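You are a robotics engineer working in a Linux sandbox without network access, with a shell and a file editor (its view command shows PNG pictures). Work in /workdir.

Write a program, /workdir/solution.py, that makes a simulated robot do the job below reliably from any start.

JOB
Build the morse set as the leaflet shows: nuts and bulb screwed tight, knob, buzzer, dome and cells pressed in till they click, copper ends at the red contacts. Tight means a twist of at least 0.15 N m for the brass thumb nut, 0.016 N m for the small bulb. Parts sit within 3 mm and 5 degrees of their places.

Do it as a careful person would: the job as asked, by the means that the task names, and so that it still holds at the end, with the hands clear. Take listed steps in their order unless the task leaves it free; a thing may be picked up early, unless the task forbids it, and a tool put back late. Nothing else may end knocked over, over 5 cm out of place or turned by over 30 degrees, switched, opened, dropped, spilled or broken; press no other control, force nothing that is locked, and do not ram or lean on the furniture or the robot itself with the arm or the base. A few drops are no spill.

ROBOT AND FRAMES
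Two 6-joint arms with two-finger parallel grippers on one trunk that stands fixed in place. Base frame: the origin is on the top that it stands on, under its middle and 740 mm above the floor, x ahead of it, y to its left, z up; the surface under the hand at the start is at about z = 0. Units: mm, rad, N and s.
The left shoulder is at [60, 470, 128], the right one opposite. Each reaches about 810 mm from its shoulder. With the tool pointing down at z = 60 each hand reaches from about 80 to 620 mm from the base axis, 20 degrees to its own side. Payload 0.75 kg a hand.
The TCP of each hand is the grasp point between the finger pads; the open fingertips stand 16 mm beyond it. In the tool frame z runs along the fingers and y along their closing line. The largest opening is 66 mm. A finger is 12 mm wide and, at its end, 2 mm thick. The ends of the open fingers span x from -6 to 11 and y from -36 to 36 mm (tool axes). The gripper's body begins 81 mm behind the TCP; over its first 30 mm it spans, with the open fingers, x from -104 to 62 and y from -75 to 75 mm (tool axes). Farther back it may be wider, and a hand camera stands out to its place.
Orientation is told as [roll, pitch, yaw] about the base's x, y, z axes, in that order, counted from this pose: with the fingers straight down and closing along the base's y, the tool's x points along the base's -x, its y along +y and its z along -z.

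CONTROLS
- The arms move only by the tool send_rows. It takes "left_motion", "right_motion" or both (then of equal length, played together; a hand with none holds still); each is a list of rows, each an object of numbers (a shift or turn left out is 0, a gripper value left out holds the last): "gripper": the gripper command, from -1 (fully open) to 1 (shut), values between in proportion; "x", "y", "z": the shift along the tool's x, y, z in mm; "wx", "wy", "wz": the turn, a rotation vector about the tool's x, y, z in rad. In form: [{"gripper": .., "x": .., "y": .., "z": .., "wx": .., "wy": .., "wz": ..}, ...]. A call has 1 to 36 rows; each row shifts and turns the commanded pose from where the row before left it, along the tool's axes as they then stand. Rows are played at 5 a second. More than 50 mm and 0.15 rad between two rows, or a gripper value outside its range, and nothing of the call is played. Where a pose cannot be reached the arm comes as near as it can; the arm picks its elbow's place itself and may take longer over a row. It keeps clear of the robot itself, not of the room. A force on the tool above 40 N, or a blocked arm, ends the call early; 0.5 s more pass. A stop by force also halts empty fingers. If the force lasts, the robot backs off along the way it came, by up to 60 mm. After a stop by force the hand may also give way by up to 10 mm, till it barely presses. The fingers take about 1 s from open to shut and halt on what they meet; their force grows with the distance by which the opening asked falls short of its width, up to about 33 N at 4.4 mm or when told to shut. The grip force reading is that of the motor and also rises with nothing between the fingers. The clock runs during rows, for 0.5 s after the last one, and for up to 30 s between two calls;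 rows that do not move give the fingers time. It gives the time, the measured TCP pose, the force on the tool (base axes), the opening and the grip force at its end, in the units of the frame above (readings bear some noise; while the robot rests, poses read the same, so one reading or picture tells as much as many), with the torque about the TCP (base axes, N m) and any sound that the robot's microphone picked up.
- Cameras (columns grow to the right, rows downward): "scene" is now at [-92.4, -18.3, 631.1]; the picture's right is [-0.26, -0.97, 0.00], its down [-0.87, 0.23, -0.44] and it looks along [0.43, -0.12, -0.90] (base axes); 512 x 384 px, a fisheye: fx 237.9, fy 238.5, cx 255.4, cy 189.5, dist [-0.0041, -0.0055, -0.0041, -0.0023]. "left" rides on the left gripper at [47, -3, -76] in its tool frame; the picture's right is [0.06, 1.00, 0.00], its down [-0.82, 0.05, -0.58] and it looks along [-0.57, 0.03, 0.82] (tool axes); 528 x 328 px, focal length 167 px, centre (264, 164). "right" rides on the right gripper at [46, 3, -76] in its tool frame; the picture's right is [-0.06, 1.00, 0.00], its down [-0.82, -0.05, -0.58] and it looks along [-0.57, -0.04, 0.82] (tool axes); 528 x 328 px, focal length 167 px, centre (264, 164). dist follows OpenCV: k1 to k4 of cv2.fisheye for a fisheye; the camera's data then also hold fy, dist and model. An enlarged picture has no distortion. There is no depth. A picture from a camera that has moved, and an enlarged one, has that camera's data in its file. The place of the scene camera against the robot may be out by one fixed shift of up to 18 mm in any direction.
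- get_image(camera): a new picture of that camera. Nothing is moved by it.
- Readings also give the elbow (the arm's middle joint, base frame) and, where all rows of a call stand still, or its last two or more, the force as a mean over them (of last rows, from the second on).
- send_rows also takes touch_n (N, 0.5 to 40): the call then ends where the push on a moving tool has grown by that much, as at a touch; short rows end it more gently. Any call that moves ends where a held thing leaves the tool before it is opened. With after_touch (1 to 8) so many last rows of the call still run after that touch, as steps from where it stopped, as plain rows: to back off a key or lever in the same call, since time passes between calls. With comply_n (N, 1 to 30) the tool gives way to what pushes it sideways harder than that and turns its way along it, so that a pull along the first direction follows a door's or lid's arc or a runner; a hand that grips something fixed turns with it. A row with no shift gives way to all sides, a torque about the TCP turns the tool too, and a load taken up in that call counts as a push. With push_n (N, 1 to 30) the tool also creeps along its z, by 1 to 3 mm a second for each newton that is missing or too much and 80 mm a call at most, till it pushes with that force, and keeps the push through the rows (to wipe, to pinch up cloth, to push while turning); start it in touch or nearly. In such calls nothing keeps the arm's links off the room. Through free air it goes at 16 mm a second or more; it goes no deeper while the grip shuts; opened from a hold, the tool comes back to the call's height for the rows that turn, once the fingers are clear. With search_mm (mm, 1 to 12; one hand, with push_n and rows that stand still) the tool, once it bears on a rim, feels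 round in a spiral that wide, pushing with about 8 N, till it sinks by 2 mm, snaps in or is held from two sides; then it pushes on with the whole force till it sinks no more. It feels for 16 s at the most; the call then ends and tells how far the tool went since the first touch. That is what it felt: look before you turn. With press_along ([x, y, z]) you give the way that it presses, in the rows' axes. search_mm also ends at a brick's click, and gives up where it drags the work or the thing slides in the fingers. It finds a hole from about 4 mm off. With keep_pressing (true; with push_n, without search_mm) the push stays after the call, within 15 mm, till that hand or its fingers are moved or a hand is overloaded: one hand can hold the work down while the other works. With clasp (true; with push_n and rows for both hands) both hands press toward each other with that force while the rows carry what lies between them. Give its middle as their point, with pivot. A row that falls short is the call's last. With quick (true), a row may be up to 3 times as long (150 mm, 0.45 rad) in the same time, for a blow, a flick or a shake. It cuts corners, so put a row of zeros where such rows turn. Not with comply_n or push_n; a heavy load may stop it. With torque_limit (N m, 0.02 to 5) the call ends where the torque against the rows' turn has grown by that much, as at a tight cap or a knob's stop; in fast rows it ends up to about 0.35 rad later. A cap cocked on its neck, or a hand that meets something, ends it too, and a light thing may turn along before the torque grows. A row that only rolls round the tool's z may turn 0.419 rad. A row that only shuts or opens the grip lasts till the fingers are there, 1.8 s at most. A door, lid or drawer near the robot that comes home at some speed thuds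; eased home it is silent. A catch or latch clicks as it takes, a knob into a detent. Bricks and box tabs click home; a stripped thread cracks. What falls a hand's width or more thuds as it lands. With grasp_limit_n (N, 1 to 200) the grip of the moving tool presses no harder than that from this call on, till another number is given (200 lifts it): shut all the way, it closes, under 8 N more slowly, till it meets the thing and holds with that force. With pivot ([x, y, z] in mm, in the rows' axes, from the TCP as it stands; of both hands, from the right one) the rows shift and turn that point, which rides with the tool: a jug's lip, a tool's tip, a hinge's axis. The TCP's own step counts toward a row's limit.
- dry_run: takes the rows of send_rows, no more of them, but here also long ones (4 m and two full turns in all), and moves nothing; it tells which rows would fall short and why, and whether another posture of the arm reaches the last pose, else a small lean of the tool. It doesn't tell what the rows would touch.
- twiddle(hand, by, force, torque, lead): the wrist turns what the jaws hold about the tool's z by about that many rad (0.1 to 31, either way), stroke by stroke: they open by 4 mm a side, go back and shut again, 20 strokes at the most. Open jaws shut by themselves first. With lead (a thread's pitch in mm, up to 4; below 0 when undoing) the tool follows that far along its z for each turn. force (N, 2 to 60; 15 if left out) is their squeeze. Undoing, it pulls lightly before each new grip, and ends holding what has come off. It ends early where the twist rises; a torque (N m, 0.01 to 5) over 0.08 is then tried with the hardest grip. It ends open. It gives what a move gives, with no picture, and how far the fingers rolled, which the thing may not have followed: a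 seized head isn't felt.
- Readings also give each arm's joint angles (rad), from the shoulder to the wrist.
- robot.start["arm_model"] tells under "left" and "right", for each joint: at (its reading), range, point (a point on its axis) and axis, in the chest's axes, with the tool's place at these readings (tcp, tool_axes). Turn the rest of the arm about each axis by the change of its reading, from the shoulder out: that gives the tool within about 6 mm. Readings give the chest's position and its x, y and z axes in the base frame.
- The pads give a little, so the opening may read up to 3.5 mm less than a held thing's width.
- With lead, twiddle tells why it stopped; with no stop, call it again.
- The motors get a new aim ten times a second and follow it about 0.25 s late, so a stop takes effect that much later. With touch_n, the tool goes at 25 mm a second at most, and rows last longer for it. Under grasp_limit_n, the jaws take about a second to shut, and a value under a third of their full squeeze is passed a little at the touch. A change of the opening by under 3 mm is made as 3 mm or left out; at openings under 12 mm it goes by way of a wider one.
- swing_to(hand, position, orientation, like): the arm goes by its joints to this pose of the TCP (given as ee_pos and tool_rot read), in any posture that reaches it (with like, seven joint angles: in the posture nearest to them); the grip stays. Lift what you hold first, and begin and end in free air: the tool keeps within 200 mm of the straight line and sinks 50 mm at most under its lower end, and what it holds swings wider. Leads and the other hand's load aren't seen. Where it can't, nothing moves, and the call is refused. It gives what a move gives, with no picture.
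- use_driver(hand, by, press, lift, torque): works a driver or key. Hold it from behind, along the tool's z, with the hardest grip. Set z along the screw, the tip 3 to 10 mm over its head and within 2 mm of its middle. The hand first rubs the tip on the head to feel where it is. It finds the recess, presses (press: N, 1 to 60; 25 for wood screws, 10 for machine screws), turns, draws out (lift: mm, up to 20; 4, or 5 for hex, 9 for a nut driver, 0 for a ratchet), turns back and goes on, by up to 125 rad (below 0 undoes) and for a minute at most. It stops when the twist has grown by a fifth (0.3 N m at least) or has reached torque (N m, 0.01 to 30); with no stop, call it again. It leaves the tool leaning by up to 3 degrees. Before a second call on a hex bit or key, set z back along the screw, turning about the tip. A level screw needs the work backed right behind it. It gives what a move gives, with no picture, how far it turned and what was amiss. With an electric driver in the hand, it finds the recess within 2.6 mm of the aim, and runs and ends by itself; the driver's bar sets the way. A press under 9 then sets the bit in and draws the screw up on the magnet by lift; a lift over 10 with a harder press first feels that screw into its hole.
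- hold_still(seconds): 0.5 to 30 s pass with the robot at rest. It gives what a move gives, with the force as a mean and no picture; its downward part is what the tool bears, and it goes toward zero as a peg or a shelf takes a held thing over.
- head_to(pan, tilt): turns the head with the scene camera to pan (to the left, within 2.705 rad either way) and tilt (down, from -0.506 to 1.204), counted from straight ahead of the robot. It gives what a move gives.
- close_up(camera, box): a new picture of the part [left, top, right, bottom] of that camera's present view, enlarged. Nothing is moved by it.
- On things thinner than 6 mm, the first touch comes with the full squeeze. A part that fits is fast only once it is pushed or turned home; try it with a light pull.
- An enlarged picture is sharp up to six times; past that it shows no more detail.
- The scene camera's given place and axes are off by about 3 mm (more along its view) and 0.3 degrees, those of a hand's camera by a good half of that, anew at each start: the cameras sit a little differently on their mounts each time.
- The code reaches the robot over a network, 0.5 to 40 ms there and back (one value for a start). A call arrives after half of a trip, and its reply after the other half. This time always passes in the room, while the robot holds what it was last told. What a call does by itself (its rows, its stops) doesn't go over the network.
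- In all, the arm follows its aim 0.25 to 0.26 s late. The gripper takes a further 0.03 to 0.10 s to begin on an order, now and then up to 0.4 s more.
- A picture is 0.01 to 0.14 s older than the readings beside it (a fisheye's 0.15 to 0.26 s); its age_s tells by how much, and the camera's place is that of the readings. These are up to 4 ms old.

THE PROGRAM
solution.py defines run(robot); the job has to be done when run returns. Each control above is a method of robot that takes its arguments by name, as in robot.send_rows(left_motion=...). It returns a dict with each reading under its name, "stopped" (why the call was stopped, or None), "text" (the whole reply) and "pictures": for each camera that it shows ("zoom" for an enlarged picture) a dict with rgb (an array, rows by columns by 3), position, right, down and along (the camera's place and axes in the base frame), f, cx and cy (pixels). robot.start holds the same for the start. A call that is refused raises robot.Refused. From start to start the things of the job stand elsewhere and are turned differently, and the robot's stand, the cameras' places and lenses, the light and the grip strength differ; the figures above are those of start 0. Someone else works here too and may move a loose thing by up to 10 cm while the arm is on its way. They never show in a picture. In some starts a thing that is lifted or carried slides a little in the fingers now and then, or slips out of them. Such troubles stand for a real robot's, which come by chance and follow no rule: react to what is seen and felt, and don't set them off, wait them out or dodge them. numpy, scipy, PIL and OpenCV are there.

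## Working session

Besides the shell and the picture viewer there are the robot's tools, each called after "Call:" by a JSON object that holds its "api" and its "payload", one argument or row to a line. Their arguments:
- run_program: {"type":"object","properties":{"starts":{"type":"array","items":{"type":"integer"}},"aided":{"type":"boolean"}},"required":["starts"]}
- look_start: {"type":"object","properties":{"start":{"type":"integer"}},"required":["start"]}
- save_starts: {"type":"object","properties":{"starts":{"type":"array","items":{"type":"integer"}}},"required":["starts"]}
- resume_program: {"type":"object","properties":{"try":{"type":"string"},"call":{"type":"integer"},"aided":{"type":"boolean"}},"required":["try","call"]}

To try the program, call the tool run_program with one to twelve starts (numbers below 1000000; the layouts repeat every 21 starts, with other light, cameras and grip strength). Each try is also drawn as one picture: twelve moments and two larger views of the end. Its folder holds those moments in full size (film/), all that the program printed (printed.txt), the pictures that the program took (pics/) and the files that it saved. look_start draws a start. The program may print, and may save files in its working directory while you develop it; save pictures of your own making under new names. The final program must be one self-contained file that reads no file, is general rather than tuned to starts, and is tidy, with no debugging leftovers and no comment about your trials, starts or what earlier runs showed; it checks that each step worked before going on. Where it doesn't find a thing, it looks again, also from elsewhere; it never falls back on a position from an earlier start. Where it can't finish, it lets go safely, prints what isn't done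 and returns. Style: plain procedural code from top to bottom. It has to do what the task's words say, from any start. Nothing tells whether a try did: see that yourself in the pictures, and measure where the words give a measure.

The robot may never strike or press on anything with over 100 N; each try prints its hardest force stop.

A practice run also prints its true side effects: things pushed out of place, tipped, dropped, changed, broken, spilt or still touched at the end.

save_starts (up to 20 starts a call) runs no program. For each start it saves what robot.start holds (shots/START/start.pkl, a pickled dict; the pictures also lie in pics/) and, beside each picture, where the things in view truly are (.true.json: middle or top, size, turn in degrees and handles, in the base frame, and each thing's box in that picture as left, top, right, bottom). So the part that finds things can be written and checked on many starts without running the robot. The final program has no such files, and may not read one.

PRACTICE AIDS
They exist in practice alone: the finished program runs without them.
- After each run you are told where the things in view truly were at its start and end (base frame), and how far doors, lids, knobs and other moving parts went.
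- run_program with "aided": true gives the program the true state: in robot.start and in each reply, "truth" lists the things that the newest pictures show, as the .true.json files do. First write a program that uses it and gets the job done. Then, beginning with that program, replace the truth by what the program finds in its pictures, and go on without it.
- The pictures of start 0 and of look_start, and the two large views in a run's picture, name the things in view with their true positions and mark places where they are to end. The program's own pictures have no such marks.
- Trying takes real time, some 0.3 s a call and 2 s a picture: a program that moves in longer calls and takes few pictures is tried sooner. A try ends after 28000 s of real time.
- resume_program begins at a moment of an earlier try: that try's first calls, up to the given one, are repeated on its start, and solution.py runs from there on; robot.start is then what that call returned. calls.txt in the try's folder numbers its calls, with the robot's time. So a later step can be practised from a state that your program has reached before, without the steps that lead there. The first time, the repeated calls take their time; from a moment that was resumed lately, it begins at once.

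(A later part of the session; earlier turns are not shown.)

View /workdir/tmp/a.png

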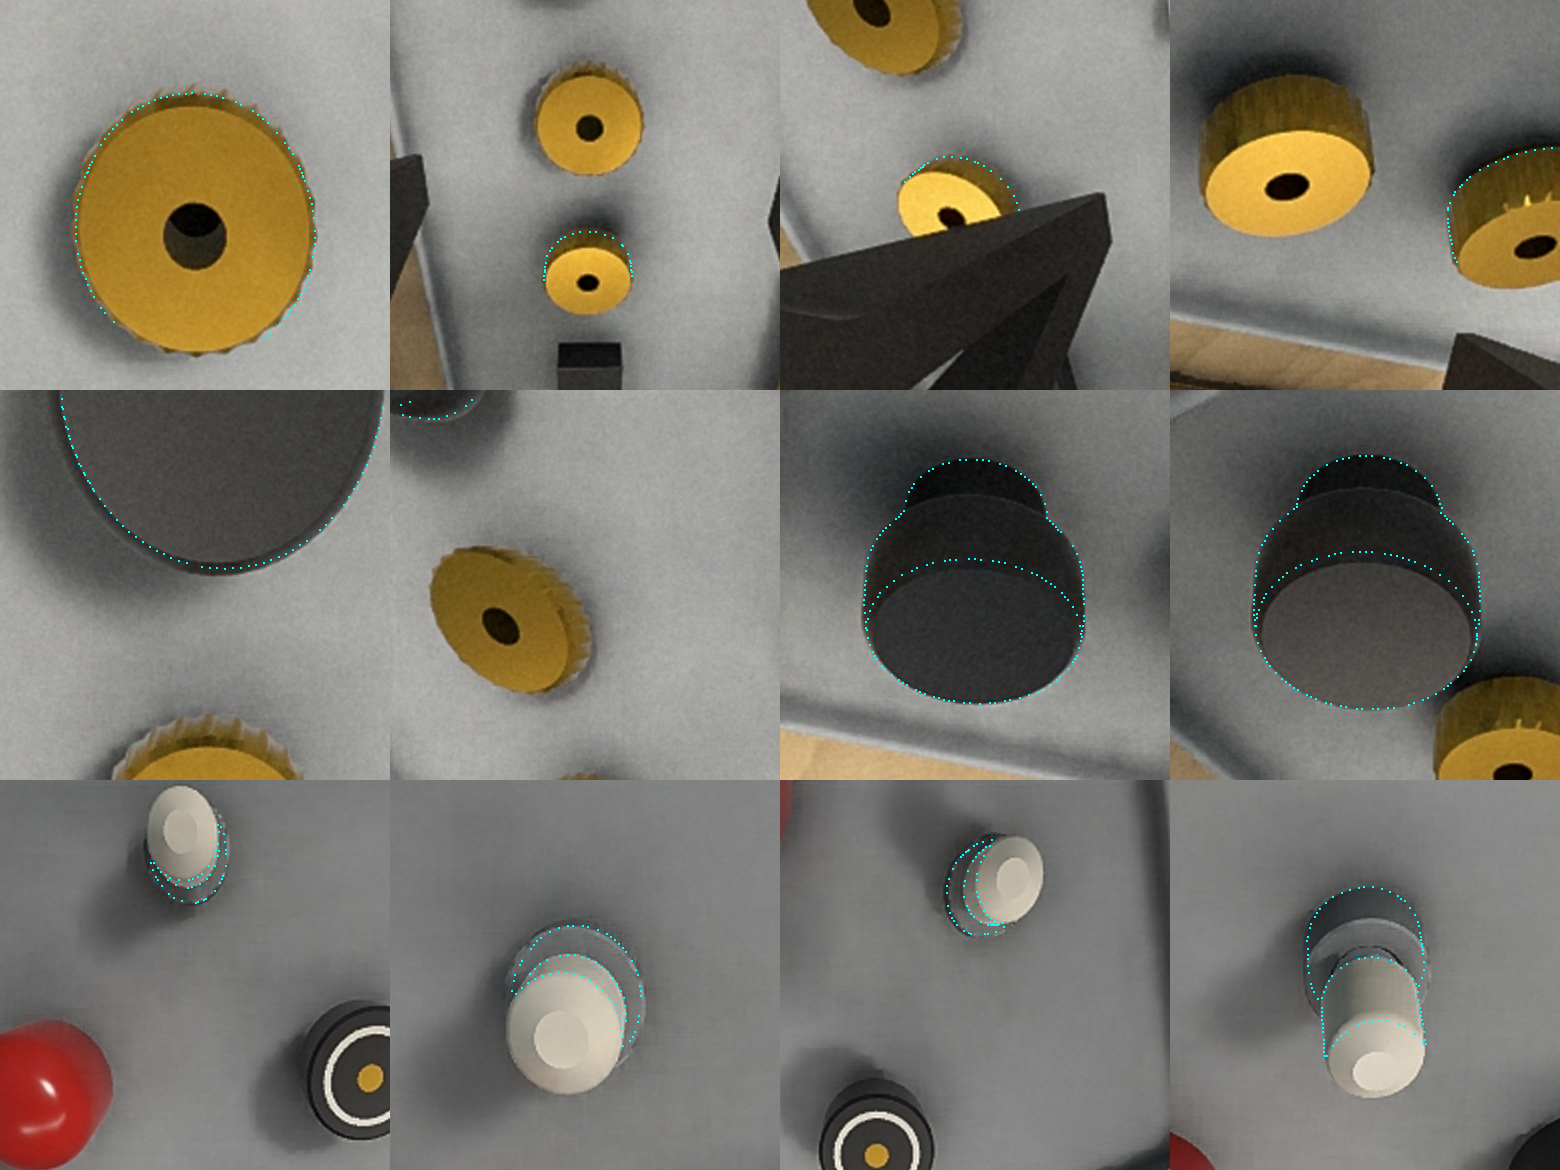

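```bash
cd /workdir; ls -la dev tmp runs shots | head -120
```

```text
dev:
total 104
drwxr-xr-x 3 agent agent  4096 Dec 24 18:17 .
drwxr-xr-x 8 agent agent  4096 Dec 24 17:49 ..
drwxr-xr-x 2 agent agent  4096 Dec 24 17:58 __pycache__
-rw-r--r-- 1 agent agent  3108 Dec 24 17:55 ba.py
-rw-r--r-- 1 agent agent  2700 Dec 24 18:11 ba2.py
-rw-r--r-- 1 agent agent  2226 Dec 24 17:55 boardp.py
-rw-r--r-- 1 agent agent   955 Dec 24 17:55 dbg.py
-rw-r--r-- 1 agent agent  1656 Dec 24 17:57 kin.py
-rw-r--r-- 1 agent agent   745 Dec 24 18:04 plot.py
-rw-r--r-- 1 agent agent  3077 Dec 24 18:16 shapes.py
-rw-r--r-- 1 agent agent   930 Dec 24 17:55 t1.py
-rw-r--r-- 1 agent agent  2129 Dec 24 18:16 t10.py
-rw-r--r-- 1 agent agent  3984 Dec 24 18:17 t11.py
-rw-r--r-- 1 agent agent   581 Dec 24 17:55 t2.py
-rw-r--r-- 1 agent agent  1379 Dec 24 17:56 t3.py
-rw-r--r-- 1 agent agent  1596 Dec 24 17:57 t4.py
-rw-r--r-- 1 agent agent   983 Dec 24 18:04 t5.py
-rw-r--r-- 1 agent agent   851 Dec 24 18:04 t6.py
-rw-r--r-- 1 agent agent   595 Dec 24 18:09 t7.py
-rw-r--r-- 1 agent agent  1519 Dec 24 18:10 t8.py
-rw-r--r-- 1 agent agent  1354 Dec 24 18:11 t9.py
-rw-r--r-- 1 agent agent 13075 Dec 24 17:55 vis.py
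-rw-r--r-- 1 agent agent  2194 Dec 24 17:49 x0.py

runs:
total 40
drwxr-xr-x 10 agent agent 4096 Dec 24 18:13 .
drwxr-xr-x  8 agent agent 4096 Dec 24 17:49 ..
drwxr-xr-x  3 agent agent 4096 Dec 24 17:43 002_start1
drwxr-xr-x  4 agent agent 4096 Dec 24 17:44 003_start1
drwxr-xr-x  4 agent agent 4096 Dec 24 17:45 004_start1
drwxr-xr-x  4 agent agent 4096 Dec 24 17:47 005_start1
drwxr-xr-x  4 agent agent 4096 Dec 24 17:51 006_start1
drwxr-xr-x  4 agent agent 4096 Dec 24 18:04 007_start1
drwxr-xr-x  4 agent agent 4096 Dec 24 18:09 008_start1
drwxr-xr-x  4 agent agent 4096 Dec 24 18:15 009_start1

shots:
total 88
drwxr-xr-x 22 agent agent 4096 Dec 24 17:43 .
drwxr-xr-x  8 agent agent 4096 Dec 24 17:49 ..
drwxr-xr-x  3 agent agent 4096 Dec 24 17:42 0
drwxr-xr-x  3 agent agent 4096 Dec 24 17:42 1
drwxr-xr-x  3 agent agent 4096 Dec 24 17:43 10
drwxr-xr-x  3 agent agent 4096 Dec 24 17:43 11
drwxr-xr-x  3 agent agent 4096 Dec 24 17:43 12
drwxr-xr-x  3 agent agent 4096 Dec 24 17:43 13
drwxr-xr-x  3 agent agent 4096 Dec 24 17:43 14
drwxr-xr-x  3 agent agent 4096 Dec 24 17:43 15
drwxr-xr-x  3 agent agent 4096 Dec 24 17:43 16
drwxr-xr-x  3 agent agent 4096 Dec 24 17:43 17
drwxr-xr-x  3 agent agent 4096 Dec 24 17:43 18
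drwxr-xr-x  3 agent agent 4096 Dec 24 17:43 19
drwxr-xr-x  3 agent agent 4096 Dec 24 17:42 2
drwxr-xr-x  3 agent agent 4096 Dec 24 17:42 3
drwxr-xr-x  3 agent agent 4096 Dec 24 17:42 4
drwxr-xr-x  3 agent agent 4096 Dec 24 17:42 5
drwxr-xr-x  3 agent agent 4096 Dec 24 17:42 6
drwxr-xr-x  3 agent agent 4096 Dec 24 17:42 7
drwxr-xr-x  3 agent agent 4096 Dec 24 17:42 8
drwxr-xr-x  3 agent agent 4096 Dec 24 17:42 9

tmp:
total 3920
drwxr-xr-x 2 agent agent    4096 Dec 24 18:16 .
drwxr-xr-x 8 agent agent    4096 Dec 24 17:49 ..
-rw-r--r-- 1 agent agent 1738554 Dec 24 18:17 a.png
-rw-r--r-- 1 agent agent 2226807 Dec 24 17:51 b.png
-rw-r--r-- 1 agent agent    5282 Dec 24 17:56 ba.pkl
-rw-r--r-- 1 agent agent    5257 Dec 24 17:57 ba2.pkl
-rw-r--r-- 1 agent agent    2685 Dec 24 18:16 cal1.pkl
-rw-r--r-- 1 agent agent     600 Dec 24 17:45 mont.py
-rw-r--r-- 1 agent agent    1008 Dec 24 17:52 ortho.py
-rw-r--r-- 1 agent agent    2876 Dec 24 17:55 poses.pkl
-rw-r--r-- 1 agent agent     243 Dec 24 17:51 show.py
```

```bash
cd /workdir/dev; cat vis.py
```

```text
import numpy as np
import cv2
from scipy.spatial import ConvexHull
from scipy.spatial.transform import Rotation


# ---------------------------------------------------------------- poses

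def pose(position=(0, 0, 0), rotation=None):
    T = np.eye(4)
    T[:3, 3] = position
    if rotation is not None:
        T[:3, :3] = rotation if np.ndim(rotation) == 2 else Rotation.from_rotvec(rotation).as_matrix()
    return T


def inverse(T):
    return pose(-T[:3, :3].T @ T[:3, 3], T[:3, :3].T)


def apply(T, points):
    return np.asarray(points, float) @ T[:3, :3].T + T[:3, 3]


def nudged(T, step):
    """The pose after a shift and a turn (six numbers) along its own axes."""
    return T @ pose(step[:3], step[3:])


def gap(A, B):
    """The step that takes pose A to pose B."""
    D = inverse(A) @ B
    return np.r_[D[:3, 3], Rotation.from_matrix(D[:3, :3]).as_rotvec()]


def unit(v):
    v = np.asarray(v, float)
    return v / np.maximum(np.linalg.norm(v, axis=-1, keepdims=True), 1e-12)


def camera_pose(picture):
    axes = np.column_stack([picture['right'], picture['down'], picture['along']])
    return pose(picture['position'], Rotation.from_matrix(axes).as_matrix())


# ---------------------------------------------------------------- shapes made of convex solids

COLOURS = {'wood': (185, 130, 70), 'table': (185, 168, 122), 'tray': (150, 153, 155), 'brass': (180, 132, 18),
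           'dark': (52, 50, 49), 'black': (15, 15, 15), 'white': (225, 220, 210), 'red': (175, 32, 28),
           'green': (55, 95, 52), 'blue': (35, 62, 135), 'copper': (170, 95, 48), 'steel': (125, 128, 130),
           'any': (0, 0, 0)}
MATERIALS = list(COLOURS)
PALETTE = np.array(list(COLOURS.values()), float)
ANY, BRASS = MATERIALS.index('any'), MATERIALS.index('brass')


def solid(material, corners, trust=1.0, creases=False):
    """A convex solid with its faces and with points all along its edges."""
    corners = np.asarray(corners, float)
    hull = ConvexHull(corners)
    planes = hull.equations
    pairs = [(a, b) for a in range(len(planes)) for b in hull.neighbors[a]
             if a < b and planes[a, :3] @ planes[b, :3] < 1 - 1e-7]
    ends = np.array([sorted(set(hull.simplices[a]) & set(hull.simplices[b])) for a, b in pairs])
    order = np.lexsort(ends.T)
    ends, pairs = ends[order], np.array(pairs)[order]
    start, span = corners[ends[:, 0]], corners[ends[:, 1]] - corners[ends[:, 0]]
    count = np.ceil(np.linalg.norm(span, axis=1) / 0.937).astype(int)
    edge = np.repeat(np.arange(len(ends)), count)
    part = np.concatenate([(np.arange(n) + 0.5) / n for n in count])
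    normals = planes[pairs[edge]][:, :, :3]
    middle = (corners.min(0) + corners.max(0)) / 2
    return {'material': MATERIALS.index(material), 'trust': trust, 'planes': np.unique(planes.round(6), axis=0),
            'middle': middle, 'radius': np.linalg.norm(corners - middle, axis=1).max(), 'corners': corners,
            'points': start[edge] + part[:, None] * span[edge], 'tangents': unit(span)[edge], 'normals': normals,
            'sharp': creases & ((normals[:, 0] * normals[:, 1]).sum(1) < 0.75)}


def box(material, xs, ys, zs, **options):
    return solid(material, [(x, y, z) for x in xs for y in ys for z in zs], **options)


def lathe(material, profile, at=(0, 0), sides=40, **options):
    """A turned solid about an upright axis; the profile lists (radius, height)."""
    turn = np.arange(sides) * 2 * np.pi / sides
    grow = 2 / (1 + np.cos(np.pi / sides))
    return solid(material, [(at[0] + grow * r * np.cos(a), at[1] + grow * r * np.sin(a), z)
                            for r, z in profile for a in turn], **options)


def disc(material, radius, z, at=(0, 0), **options):
    return lathe(material, [(radius, z - 0.02), (radius, z + 0.02)], at, **options)


def wire(material, path, z, radius):
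    solids = []
    for a, b in zip(path, path[1:]):
        side = unit([a[1] - b[1], b[0] - a[0], 0])
        ring = [radius * (np.cos(t) * side + (0, 0, np.sin(t))) for t in np.arange(8) * np.pi / 4]
        solids.append(solid(material, [np.r_[end, z] + r for end in (a, b) for r in ring]))
    return solids


def cast_rays(bodies, rays):
    """For rays from the camera: depth, material and solid of the first hit among (shape, pose) pairs."""
    depth = np.full(len(rays), np.inf)
    material = np.full(len(rays), ANY)
    owner = np.full(len(rays), -1)
    for shape, T in bodies:
        eye, way = inverse(T)[:3, 3], rays @ T[:3, :3]
        heading = unit(way)
        for s in shape:
            to = s['middle'] - eye
            near = np.flatnonzero(to @ to - (heading @ to) ** 2 < s['radius'] ** 2)
            if not len(near):
                continue
            slope = way[near] @ s['planes'][:, :3].T
            slope[np.abs(slope) < 1e-12] = 1e-12
            t = -(s['planes'][:, :3] @ eye + s['planes'][:, 3]) / slope
            enter, leave = np.where(slope < 0, t, 0).max(1), np.where(slope > 0, t, np.inf).min(1)
            hit = (enter < leave) & (enter < depth[near])
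            depth[near[hit]], material[near[hit]], owner[near[hit]] = enter[hit], s['material'], id(s)
    return depth, material, owner


# ---------------------------------------------------------------- fitting a shape to pictures

def project(picture, points):
    return picture['f'] * points[..., :2] / np.maximum(points[..., 2:], 1e-6) + (picture['cx'], picture['cy'])


def rays_at(picture, pixels):
    flat = (np.asarray(pixels, float) - (picture['cx'], picture['cy'])) / picture['f']
    return np.concatenate([flat, np.ones_like(flat[..., :1])], -1)


def colours_at(picture, pixels):
    if 'smooth' not in picture:
        picture['smooth'] = cv2.GaussianBlur(picture['rgb'].astype(np.float32), (0, 0), 0.6)
    return cv2.remap(picture['smooth'], (pixels - 0.5).astype(np.float32), None, cv2.INTER_LINEAR,
                     borderMode=cv2.BORDER_REPLICATE)


def contrast(a, b):
    """The step from colour a to colour b, as brightness and two hues, whatever the light."""
    return (b - a) / (a + b + 30) @ np.array([[0.33, 1, -0.5], [0.34, 0, 1], [0.33, -1, -0.5]], np.float32)


def outline(picture, shape, T, others=(), spacing=4.0):
    """Points on the shape's edges that this picture should show, with the colour step across each."""
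    eye = inverse(T)[:3, 3]
    chosen = []
    for number, s in enumerate(shape):
        if s['trust'] > 0:
            facing = np.einsum('nij,nj->ni', s['normals'], eye - s['points']) > 0
            keep = np.flatnonzero((facing[:, 0] != facing[:, 1]) | (s['sharp'] & facing[:, 0]))
            chosen.append(np.column_stack([s['points'][keep], s['tangents'][keep],
                                           np.tile((number, s['trust']), (len(keep), 1)), keep]))
    chosen = np.concatenate(chosen)
    seen = apply(T, chosen[:, :3])
    pixels = project(picture, seen)
    along = project(picture, seen + 0.1 * chosen[:, 3:6] @ T[:3, :3].T) - pixels
    size = picture['rgb'].shape[1::-1]
    keep = np.flatnonzero((seen[:, 2] > 15) & (pixels > 4).all(1) & (pixels < np.subtract(size, 4)).all(1)
                          & (np.linalg.norm(along, axis=1) > 0.02 * picture['f'] / np.abs(seen[:, 2])))
    across = unit(along)[:, ::-1] * (1, -1)
    cells = np.column_stack([pixels // (spacing, spacing) , chosen[:, 6], chosen[:, 2] // 1.5])[keep]
    keep = keep[np.unique(cells, axis=0, return_index=True)[1]]
    chosen, seen, pixels, across = chosen[keep], seen[keep], pixels[keep], across[keep]
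    reach = np.maximum(1.0, 0.25 * picture['f'] / seen[:, 2:]) * across
    rays = rays_at(picture, np.concatenate([pixels - reach, pixels + reach, pixels]))
    depth, material, owner = (v.reshape(3, -1) for v in cast_rays([(shape, T), *others], rays))
    own = owner[:2] == np.array([id(s) for s in shape])[chosen[:, 6].astype(int)]
    alike = material[0] == material[1]
    keep = own.any(0) & (depth[2] > seen[:, 2] - 1.0) & (own.all(0) | ~alike)
    step = contrast(PALETTE[material[0]], PALETTE[material[1]])
    step[(material[:2] == BRASS).any(0), 0] *= 0.4
    step[alike | (material[:2] == ANY).any(0)] = 0
    return {'points': chosen[keep, :3], 'pixels': pixels[keep], 'across': across[keep], 'step': unit(step[keep]),
            'trust': chosen[keep, 7] * np.where(alike[keep], 0.5, 1), 'solid': chosen[keep, 6].astype(int),
            'index': chosen[keep, 8].astype(int), 'depth': seen[keep, 2]}


def edge_strength(change, step):
    expected = step.any(-1)
    return np.where(expected, (change * step).sum(-1), np.linalg.norm(change, axis=-1))


def find_edges(picture, marks, reach):
    """For each outline point: how far across the picture's edge lies (pixels), and how clear it is."""
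    offsets = np.arange(-np.ceil(reach) - 3, np.ceil(reach) + 3.1, 0.5)
    line = marks['pixels'][:, None] + offsets[:, None] * marks['across'][:, None]
    side = marks['across'][:, None, ::-1] * (1, -1)
    profile = sum(colours_at(picture, line + k * side) for k in (-1, 0, 1)) / 3
    before, after = profile[:, :-4], profile[:, 4:]
    strength = edge_strength(contrast(before, after), marks['step'][:, None])
    steep = strength * (before + after + 30).mean(-1)
    offsets = offsets[2:-2]
    peak = (steep[:, 1:-1] >= steep[:, :-2]) & (steep[:, 1:-1] > steep[:, 2:])
    merit = peak * np.tanh(strength[:, 1:-1] / 0.25) * np.exp(-0.7 * (offsets[1:-1] / reach) ** 2)
    best, row = merit.argmax(1) + 1, np.arange(len(merit))
    low, mid, high = (steep[row, best + k] for k in (-1, 0, 1))
    shift = offsets[best] + 0.25 * np.clip((high - low) / np.maximum(2 * mid - low - high, 1e-6), -1, 1)
    return shift, np.clip((strength[row, best] - 0.025) / 0.08, 0, 1) * (merit.max(1) > 0)


def edge_slopes(picture, marks, T):
    """How each outline point moves across its edge for each of the six steps of the pose."""
    seen = apply(T, marks['points'])
    lean = -(marks['across'] * seen[:, :2]).sum(1) / seen[:, 2]
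    pull = (np.column_stack([marks['across'], lean]) * picture['f'] / seen[:, 2:]) @ T[:3, :3]
    return np.column_stack([pull, np.cross(marks['points'], pull)])


def fit_shape(pictures, shape, guess, spread, others=(), reaches=(4, 2, 1, 0.6, 0.6), start=None):
    """Fits a shape's pose in the camera's frame to pictures from one place.

    spread is the covariance of the guess; reaches are the search widths in mm.
    Gives the pose, the share of its outline that was found, and the fit's information matrix."""
    T = guess if start is None else start
    prior = np.linalg.inv(spread)
    share, information = 0.0, np.zeros((6, 6))
    for reach in reaches:
        slopes, shifts, weights, noise, width, trust = [], [], [], [], [], []
        for picture in pictures:
            marks = outline(picture, shape, T, others)
            if len(marks['points']):
                scale = picture['f'] / marks['depth']
                pixels = max(1.5, reach * np.median(scale))
                shift, clear = find_edges(picture, marks, pixels)
                slopes.append(edge_slopes(picture, marks, T))
                shifts.append(shift)
                weights.append(clear * marks['trust'])
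                trust.append(marks['trust'])
                noise.append(np.hypot(0.45, 0.12 * scale))
                width.append(np.full(len(shift), pixels))
        if not slopes:
            return T, 0.0, information
        J, shift, weight, noise, width, trust = map(np.concatenate, (slopes, shifts, weights, noise, width, trust))
        step, offset = np.zeros(6), gap(guess, T)
        for soften in (1.0, 0.7, 0.5, 0.35, 0.25, 0.2):
            scale = np.maximum(noise, soften * width)
            w = weight / (1 + ((shift - J @ step) / scale) ** 2) ** 2 / (2 * np.maximum(noise, 0.1 * width)) ** 2
            information = J.T @ (w[:, None] * J)
            step = np.linalg.solve(information + prior, J.T @ (w * shift) - prior @ offset)
        share = ((weight > 0.3 * trust) * trust * (np.abs(shift - J @ step) < 2.2 * noise)).sum() / trust.sum()
        T = nudged(T, step)
    return T, share, information


def slide_shape(picture, shape, T, reach, others=(), stride=1.5):
    """The pose after the shift across the view, of up to reach pixels, that fits best; and its score."""
    marks = outline(picture, shape, T, others)
    if len(marks['points']) < 8:
        return T, 0.0
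    some = np.linspace(0, len(marks['points']) - 1, min(250, len(marks['points']))).astype(int)
    grid = np.arange(-reach, reach + 0.1, stride)
    shifts = np.stack(np.meshgrid(grid, grid), -1).reshape(-1, 2)
    at, across = marks['pixels'][some, None] + shifts, 1.3 * stride * marks['across'][some, None]
    change = contrast(colours_at(picture, at - across), colours_at(picture, at + across))
    score = marks['trust'][some] @ np.tanh(edge_strength(change, marks['step'][some, None]) / 0.2)
    middle = marks['pixels'][some].mean(0)
    turn = np.cross(unit(rays_at(picture, middle)), unit(rays_at(picture, middle + shifts[score.argmax()])))
    return pose(rotation=turn) @ T, score.max() / marks['trust'][some].sum()
```

```bash
cd /workdir/dev; cat kin.py shapes.py dbg.py x0.py; cat t11.py
```

```text
from vis import *

DOWN = np.diag([-1.0, 1.0, -1.0])
JOINTS = [0, 1, 3, 4, 5, 6]


def tool_pose(reading, hand):
    turn = Rotation.from_euler('xyz', reading[hand + '_tool_rot']).as_matrix()
    return pose(reading[hand + '_ee_pos'], turn @ DOWN)


def arm_chain(start, hand):
    model = start['arm_model'][hand]
    chest = pose(start['chest position'], np.transpose(start['chest axes']))
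    return {'at': np.take(model['at'], JOINTS), 'range': np.take(model['range'], JOINTS, 0),
            'points': apply(chest, np.take(model['point'], JOINTS, 0)),
            'axes': unit(np.take(model['axis'], JOINTS, 0) @ chest[:3, :3].T),
            'tool': chest @ pose(model['tcp'], Rotation.from_matrix(np.transpose(model['tool_axes'])).as_matrix())}


def forward(chain, joints):
    """The tool's pose at these joint angles, and its step (in its own axes) for each radian of each joint."""
    T, axes, points = np.eye(4), [], []
    turns = Rotation.from_rotvec(chain['axes'] * (joints - chain['at'])[:, None]).as_matrix()
    for axis, point, turn in zip(chain['axes'], chain['points'], turns):
        axes.append(T[:3, :3] @ axis)
        points.append(apply(T, point))
        T = T @ pose(point - turn @ point, turn)
    T = T @ chain['tool']
    return T, np.column_stack([np.cross(axes, T[:3, 3] - np.array(points)) @ T[:3, :3], axes @ T[:3, :3]]).T


def solve_joints(chain, target, joints):
    for _ in range(30):
        T, J = forward(chain, joints)
        step = np.linalg.solve(J, gap(T, target))
        joints = joints + step / max(1, np.abs(step).max() / 0.4)
        if np.abs(step).max() < 1e-6:
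            break
    return joints
from vis import *

# ---------------------------------------------------------------- the kit (mm; the board's x runs right, y ahead)

BOARD_TOP = 18.0
STUDS = [(-95, -55), (-40, -55)]
POST, RING, SOCKET = (85, -55), (28, 40), (92, 40)
HOLDERS = [(-92, 35), (-34, 35)]


def board_shape():
    top = BOARD_TOP
    shape = [box('wood', (-124.2, 124.2), (-84.15, 84.15), (0, top - 0.5), trust=0.3),
             box('wood', (-123.2, 123.2), (-83.2, 83.2), (1, top), trust=0),
             box('table', (-135, 135), (-95, 95), (-1, 0), trust=0),
             lathe('brass', [(4.86, top), (4.86, 26.8), (4.06, 27.6)], POST, 20),
             lathe('white', [(18.9, top), (18.9, 24.05)], RING), disc('any', 15.32, 24.05, RING),
             lathe('white', [(19.87, top), (19.87, 21.8)], SOCKET),
             lathe('brass', [(11.55, 21.8), (11.55, 30.3)], SOCKET, creases=True), disc('any', 5.08, 30.3, SOCKET)]
    shape += [lathe('brass', [(2.87, top), (2.87, 36.85), (2.07, 37.65)], stud, 20) for stud in STUDS]
    for x, y in HOLDERS:
        floor, paint = 21.25, (21.25, 21.35)
        shape += [box('dark', (x - 16.3, x + 16.3), (y - 28.75, y + 28.75), (top, floor), trust=0.5),
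                  box('white', (x - 8.57, x + 8.57), (y + 11.35, y + 15.55), paint),
                  box('white', (x - 2.1, x + 2.1), (y + 4.88, y + 22.02), paint),
                  box('white', (x - 7.37, x + 7.37), (y - 14.65, y - 10.9), paint)]
        for side, end in ((-1, 'dark'), (1, 'red')):
            shape += [box('dark', (x + side * 13.65, x + side * 16.38), (y - 28.65, y + 28.65), (floor, 28.4), trust=0.5),
                      box(end, (x - 12.6, x + 12.6), (y + side * 25.9, y + side * 28.8), (floor, 38.8), trust=0.5)]
    for material, path in [('dark', [(-98, 6), (-113, -8), (-116, -30), (-112, -47)]),
                           ('dark', [(-63.9, 62), (-62.2, 9)]),
                           ('red', [(-9, 73.9), (24, 72.2)]), ('red', [(29, 72), (88, 73.9)]),
                           ('red', [(28, 60), (27.9, 69)]), ('red', [(92, 61), (91.9, 70)]),
                           ('green', [(43.5, 29.4), (58, 12), (60, -30), (81.5, -51.5)]),
                           ('green', [(75.4, 29), (66, 12), (61, -6.1)])]:
        shape += wire(material, path, top + 0.78, 0.72)
    return shape


def finger_shape(opening):
    """Both fingers in the tool's frame: the wedges that are fitted, and their roots, which only hide things."""
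    wedge = [(x, y, 16) for x in (-1.1, 8.9) for y in (-0.08, 1.4)] + [(x, y, -24) for x in (-15.6, 17) for y in (4, 18.8)]
    root = [(x, y, z) for x, z, inner, outer in [(-17, -24, 4, 19), (18, -24, 4, 19), (-29, -52, 6, 27), (25, -36, 5, 26),
                                                 (32, -48, 5, 25), (32, -58, 5, 25), (20, -74, 6, 25), (-20, -74, 6, 25)]
            for y in (inner, outer)]
    return [solid(material, (np.array(corners) + (0, opening / 2, 0)) * (1, side, 1), trust=trust)
            for side in (-1, 1) for material, corners, trust in (('dark', wedge, 1), ('any', root, 0))]


BOARD = board_shape()
import pickle,sys
sys.path.insert(0,'/workdir/tmp')
from mont import mont
from vis import *
import vis
def draw(picture,bodies,scale=2,others=()):
    im=cv2.resize(picture["rgb"],None,fx=scale,fy=scale,interpolation=cv2.INTER_CUBIC)
    for i,(sh,T) in enumerate(bodies):
        m=outline(picture,sh,T,[b for j,b in enumerate(bodies) if j!=i]+list(others))
        for p in m['pixels']:
            x,y=(p*scale).astype(int); im[y:y+2,x:x+2]=[(0,255,255),(255,0,255),(0,255,0),(255,255,0),(255,255,255)][i%5]
    return im
def spread(mm,deg): return np.diag(np.r_[np.broadcast_to(mm,3),np.radians(np.broadcast_to(deg,3))]**2)
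def stations(path):
    D=pickle.load(open(path+'/data.pkl','rb'))
    S=[]
    for d in D['data']:
        if S and S[-1]['cam']==d['cam'] and S[-1]['r']['time']==d['r']['time']: S[-1]['pics'].append(d['pic'])
        else: S.append(dict(cam=d['cam'],r=d['r'],cmd=d['cmd'],pics=[d['pic']],tag=d['tag']))
    return S,D['arm']
import numpy as np, pickle, os, time, sys
from scipy.spatial.transform import Rotation as Rot
R0=np.diag([-1.,1,-1])
def rot(rpy): return Rot.from_euler('xyz',rpy).as_matrix()@R0
def pose(r,h): return np.array(r[h+'_ee_pos']), rot(r[h+'_tool_rot'])
def rows_to(p0,Ra,p1,Rb,step=30,ang=0.12,extra=0):
    rv=Rot.from_matrix(Ra.T@Rb).as_rotvec()
    n=max(1,int(np.ceil(max(np.linalg.norm(p1-p0)/step,np.linalg.norm(rv)/ang))))
    rows=[];R=Ra
    for i in range(n):
        d=R.T@(p1-p0)/n
        rows.append(dict(x=d[0],y=d[1],z=d[2],wx=rv[0]/n,wy=rv[1]/n,wz=rv[2]/n))
        R=R@Rot.from_rotvec(rv/n).as_matrix()
    return [{k:float(v) for k,v in r.items()} for r in rows]+[{'x':0}]*extra
class Rig:
    def __init__(s,robot):
        s.robot=robot; s.r=robot.start; s.cmd={h:pose(s.r,h) for h in ('left','right')}; s.data=[]; s.f=open('log.txt','w')
    def log(s,*a): print(*a,file=s.f,flush=True)
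    def go(s,h,p,rpy=(0,0,0),grip=None,extra=2,**k):
        R=rot(rpy) if np.ndim(rpy)==1 else rpy
        p=np.array(p,float)
        rows=rows_to(*s.cmd[h],p,R,extra=extra)
        if grip is not None: rows[0]=dict(rows[0],gripper=grip)
        for i in range(0,len(rows),36):
            s.r=r=s.robot.send_rows(**{h+'_motion':rows[i:i+36]},**k)
        s.cmd[h]=(p,R)
        s.log(h,p,np.round(rpy,2).tolist(),r['time'],r[h+'_ee_pos'],r[h+'_tool_rot'],r[h+'_wrist_force'],r[h+'_width'],r['stopped'])
        return r
    def shot(s,cam,box=None,tag=''):
        r=s.robot.get_image(camera=cam) if box is None else s.robot.close_up(camera=cam,box=box)
        p=r['pictures'][cam if box is None else 'zoom']
        s.data.append(dict(tag=tag,cam=cam,pic=p,r={k:v for k,v in s.r.items() if k!='pictures'},cmd=dict(s.cmd)))
        return p
    def save(s): pickle.dump(dict(data=s.data,arm=s.robot.start.get('arm_model')),open('data.pkl','wb'))
def proj(p, X):
    d = np.array(X)-p['position']
    x,y,z = d@p['right'], d@p['down'], d@p['along']
    if 'dist' not in p: return p['cx']+p['f']*x/z,p['cy']+p['f']*y/z
    r=np.hypot(x,y); th=np.arctan2(r,z); k=p['dist']
    td=th*(1+k[0]*th**2+k[1]*th**4+k[2]*th**6+k[3]*th**8)
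    return p['cx']+p['f']*td*x/r, p['cy']+p['fy']*td*y/r
from ba2 import *
from kin import *
from shapes import *
np.set_printoptions(suppress=True,linewidth=200)
cal=pickle.load(open('/workdir/tmp/cal1.pkl','rb'))
S=stations('/workdir/runs/006_start1')[0]+stations('/workdir/runs/009_start1')[0]
cams=[]
for s in S:
    h=s['cam']
    if h=='scene' or abs(s['r'][h+'_ee_pos'][1])<150: continue
    ch,M0,Mf,x=cal[h]; q=solve_joints(ch,camera_pose(s['pics'][0])@inverse(M0),np.take(s['r'][h+'_joint angles'],JOINTS))
    cams.append((s,nudged(forward(ch,q+x[:6])[0],x[6:12])@Mf,[(finger_shape(66),inverse(Mf))]))
def G(P): return type('g',(),P)
RY=pose(rotation=(0,np.pi/2,0))
def lie(material,profile,**k):
    a=np.arange(40)*np.pi/20
    return solid(material,[(x,r*np.cos(t),r*np.sin(t)) for r,x in profile for t in a],**k)
parts={
'spacer':(dict(l=42.5,w=11,h=12,hx=27.5,r=3.6),lambda P:(lambda g:[box('dark',(-g.l,g.l),(-g.w,g.w),(0,g.h),creases=True)]+[disc('black',g.r,g.h,(s*g.hx,0),sides=24) for s in(-1,1)])(G(P)),[((233,190,4),0)]),
'strip':(dict(l=105,w=10,h=1.5,a=-90,b=-35,c=90,r=3.6,pr=2.5,ph=10),lambda P:(lambda g:[box('brass',(-g.l,g.l),(-g.w,g.w),(0,g.h))]+[disc('any',g.r,g.h,(x,0),sides=24) for x in(g.a,g.b)]+[lathe('brass',[(g.pr,g.h),(g.pr,g.ph-.6),(g.pr-.6,g.ph)],(g.c,0),20,creases=True)])(G(P)),[((165,265,16),0)]),
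'nut':(dict(R=12.4,R2=12,h0=5,h1=14,r=3.1),lambda P:(lambda g:[lathe('brass',[(g.R,g.h0),(g.R,g.h1)],trust=.5),disc('brass',g.R2,14.5,trust=0),lathe('brass',[(g.R2,14.2),(g.R2,14.5)],creases=True),disc('black',g.r,14.5,sides=24)])(G(P)),[((153,189,4),0),((107,189,4),0)]),
'knob':(dict(r=9.8,r1=12.5,r2=14.8,h2=11.9,h3=18,r4=13.3),lambda P:(lambda g:[lathe('dark',[(g.r,0),(g.r,8)]),lathe('dark',[(g.r1,8),(g.r2,g.h2),(g.r2,g.h3),(g.r4,21)],creases=True)])(G(P)),[((62,189,4),0)]),
'buzzer':(dict(R=15,h1=19,R2=14,h=20,a=11.5,b=10,c=3),lambda P:(lambda g:[lathe('dark',[(g.R,0),(g.R,g.h1),(g.R2,g.h)]),disc('white',g.a,g.h),disc('dark',g.b,g.h+.03),disc('brass',g.c,g.h+.06,sides=20)])(G(P)),[((143,-263,4),0)]),
'dome':(dict(R=15,h=26,r1=14,h1=31,r2=11,h2=35,r3=6,h3=37.5,r4=2,h4=38),lambda P:(lambda g:[lathe('red',[(g.R,0),(g.R,g.h),(g.r1,g.h1),(g.r2,g.h2),(g.r3,g.h3),(g.r4,g.h4)])])(G(P)),[((140,-343,4),0)]),
'bulb':(dict(R=6.45,h1=13,h2=27,r4=3.5,cr=8,ch=9),lambda P:(lambda g:[lathe('white',[(g.R,g.h1),(g.R,g.h2),(g.r4,30)],sides=24),disc('any',g.r4,30,sides=24),lathe('steel',[(4.7,0),(4.7,g.h1)],sides=24,trust=0),lathe('dark',[(g.cr,0),(g.cr,g.ch)])])(G(P)),[((97,-301,4),0)]),
'cell':(dict(R=13,a=-25,b=10,c=23,d=25,r=3),lambda P:(lambda g:[lie('blue',[(g.R-.7,g.a),(g.R,g.a+.7),(g.R,g.b)]),lie('copper',[(g.R,g.b),(g.R,g.c-.7),(g.R-.7,g.c)]),lie('steel',[(g.r,g.c),(g.r,g.d)],trust=.3)])(G(P)),[((218,-271,17),-2),((215,-341,17),178)]),
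}
ims=[];res={}
for name,(P,make,places) in parts.items():
    if len(sys.argv)>1 and name not in sys.argv: continue
    views=[];poses=[];B=make(P)
    for at,yaw in places:
        W=pose(at,(0,0,np.radians(yaw)))
        for s,C,oth in cams:
            T=inverse(C)@W
            if T[2,3]>200 or T[2,3]<40: continue
            pics=[p for p in s['pics'] if len(outline(p,B,T,oth)['points'])>15]
            if not pics or pics[-1]['f']<200: continue
            T2,sh,_=fit_shape(pics,B,T,spread(1.5,.3),oth,reaches=(3,2,2,1))
            if sh<.3: continue
            views.append(dict(make=make,pics=pics,pre=np.eye(4),id=len(poses),others=oth,C=C,W=W));poses.append(T)
    print('==',name,len(views))
    P,poses=bundle2(P,poses,views,list(P),(3,2,2,1.5,1,1,.5,.5),[.7,.7,.5,.004,.004,.01],sig=2)
    E=np.array([gap(v['W'],v['C']@T) for v,T in zip(views,poses)]); print(E.mean(0).round(2)[:3],E.std(0).round(2)[:3])
    res[name]=P
    for v,T in list(zip(views,poses))[:4]:
        im=draw(v['pics'][-1],[(make(P),T)],2,v['others']); m=outline(v['pics'][-1],make(P),T)['pixels'].mean(0)*2
        x=int(np.clip(m[0]-195,0,1056-390));y=int(np.clip(m[1]-195,0,656-390)); ims.append(im[y:y+390,x:x+390])
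mont(ims,'/workdir/tmp/a.png',4)
```

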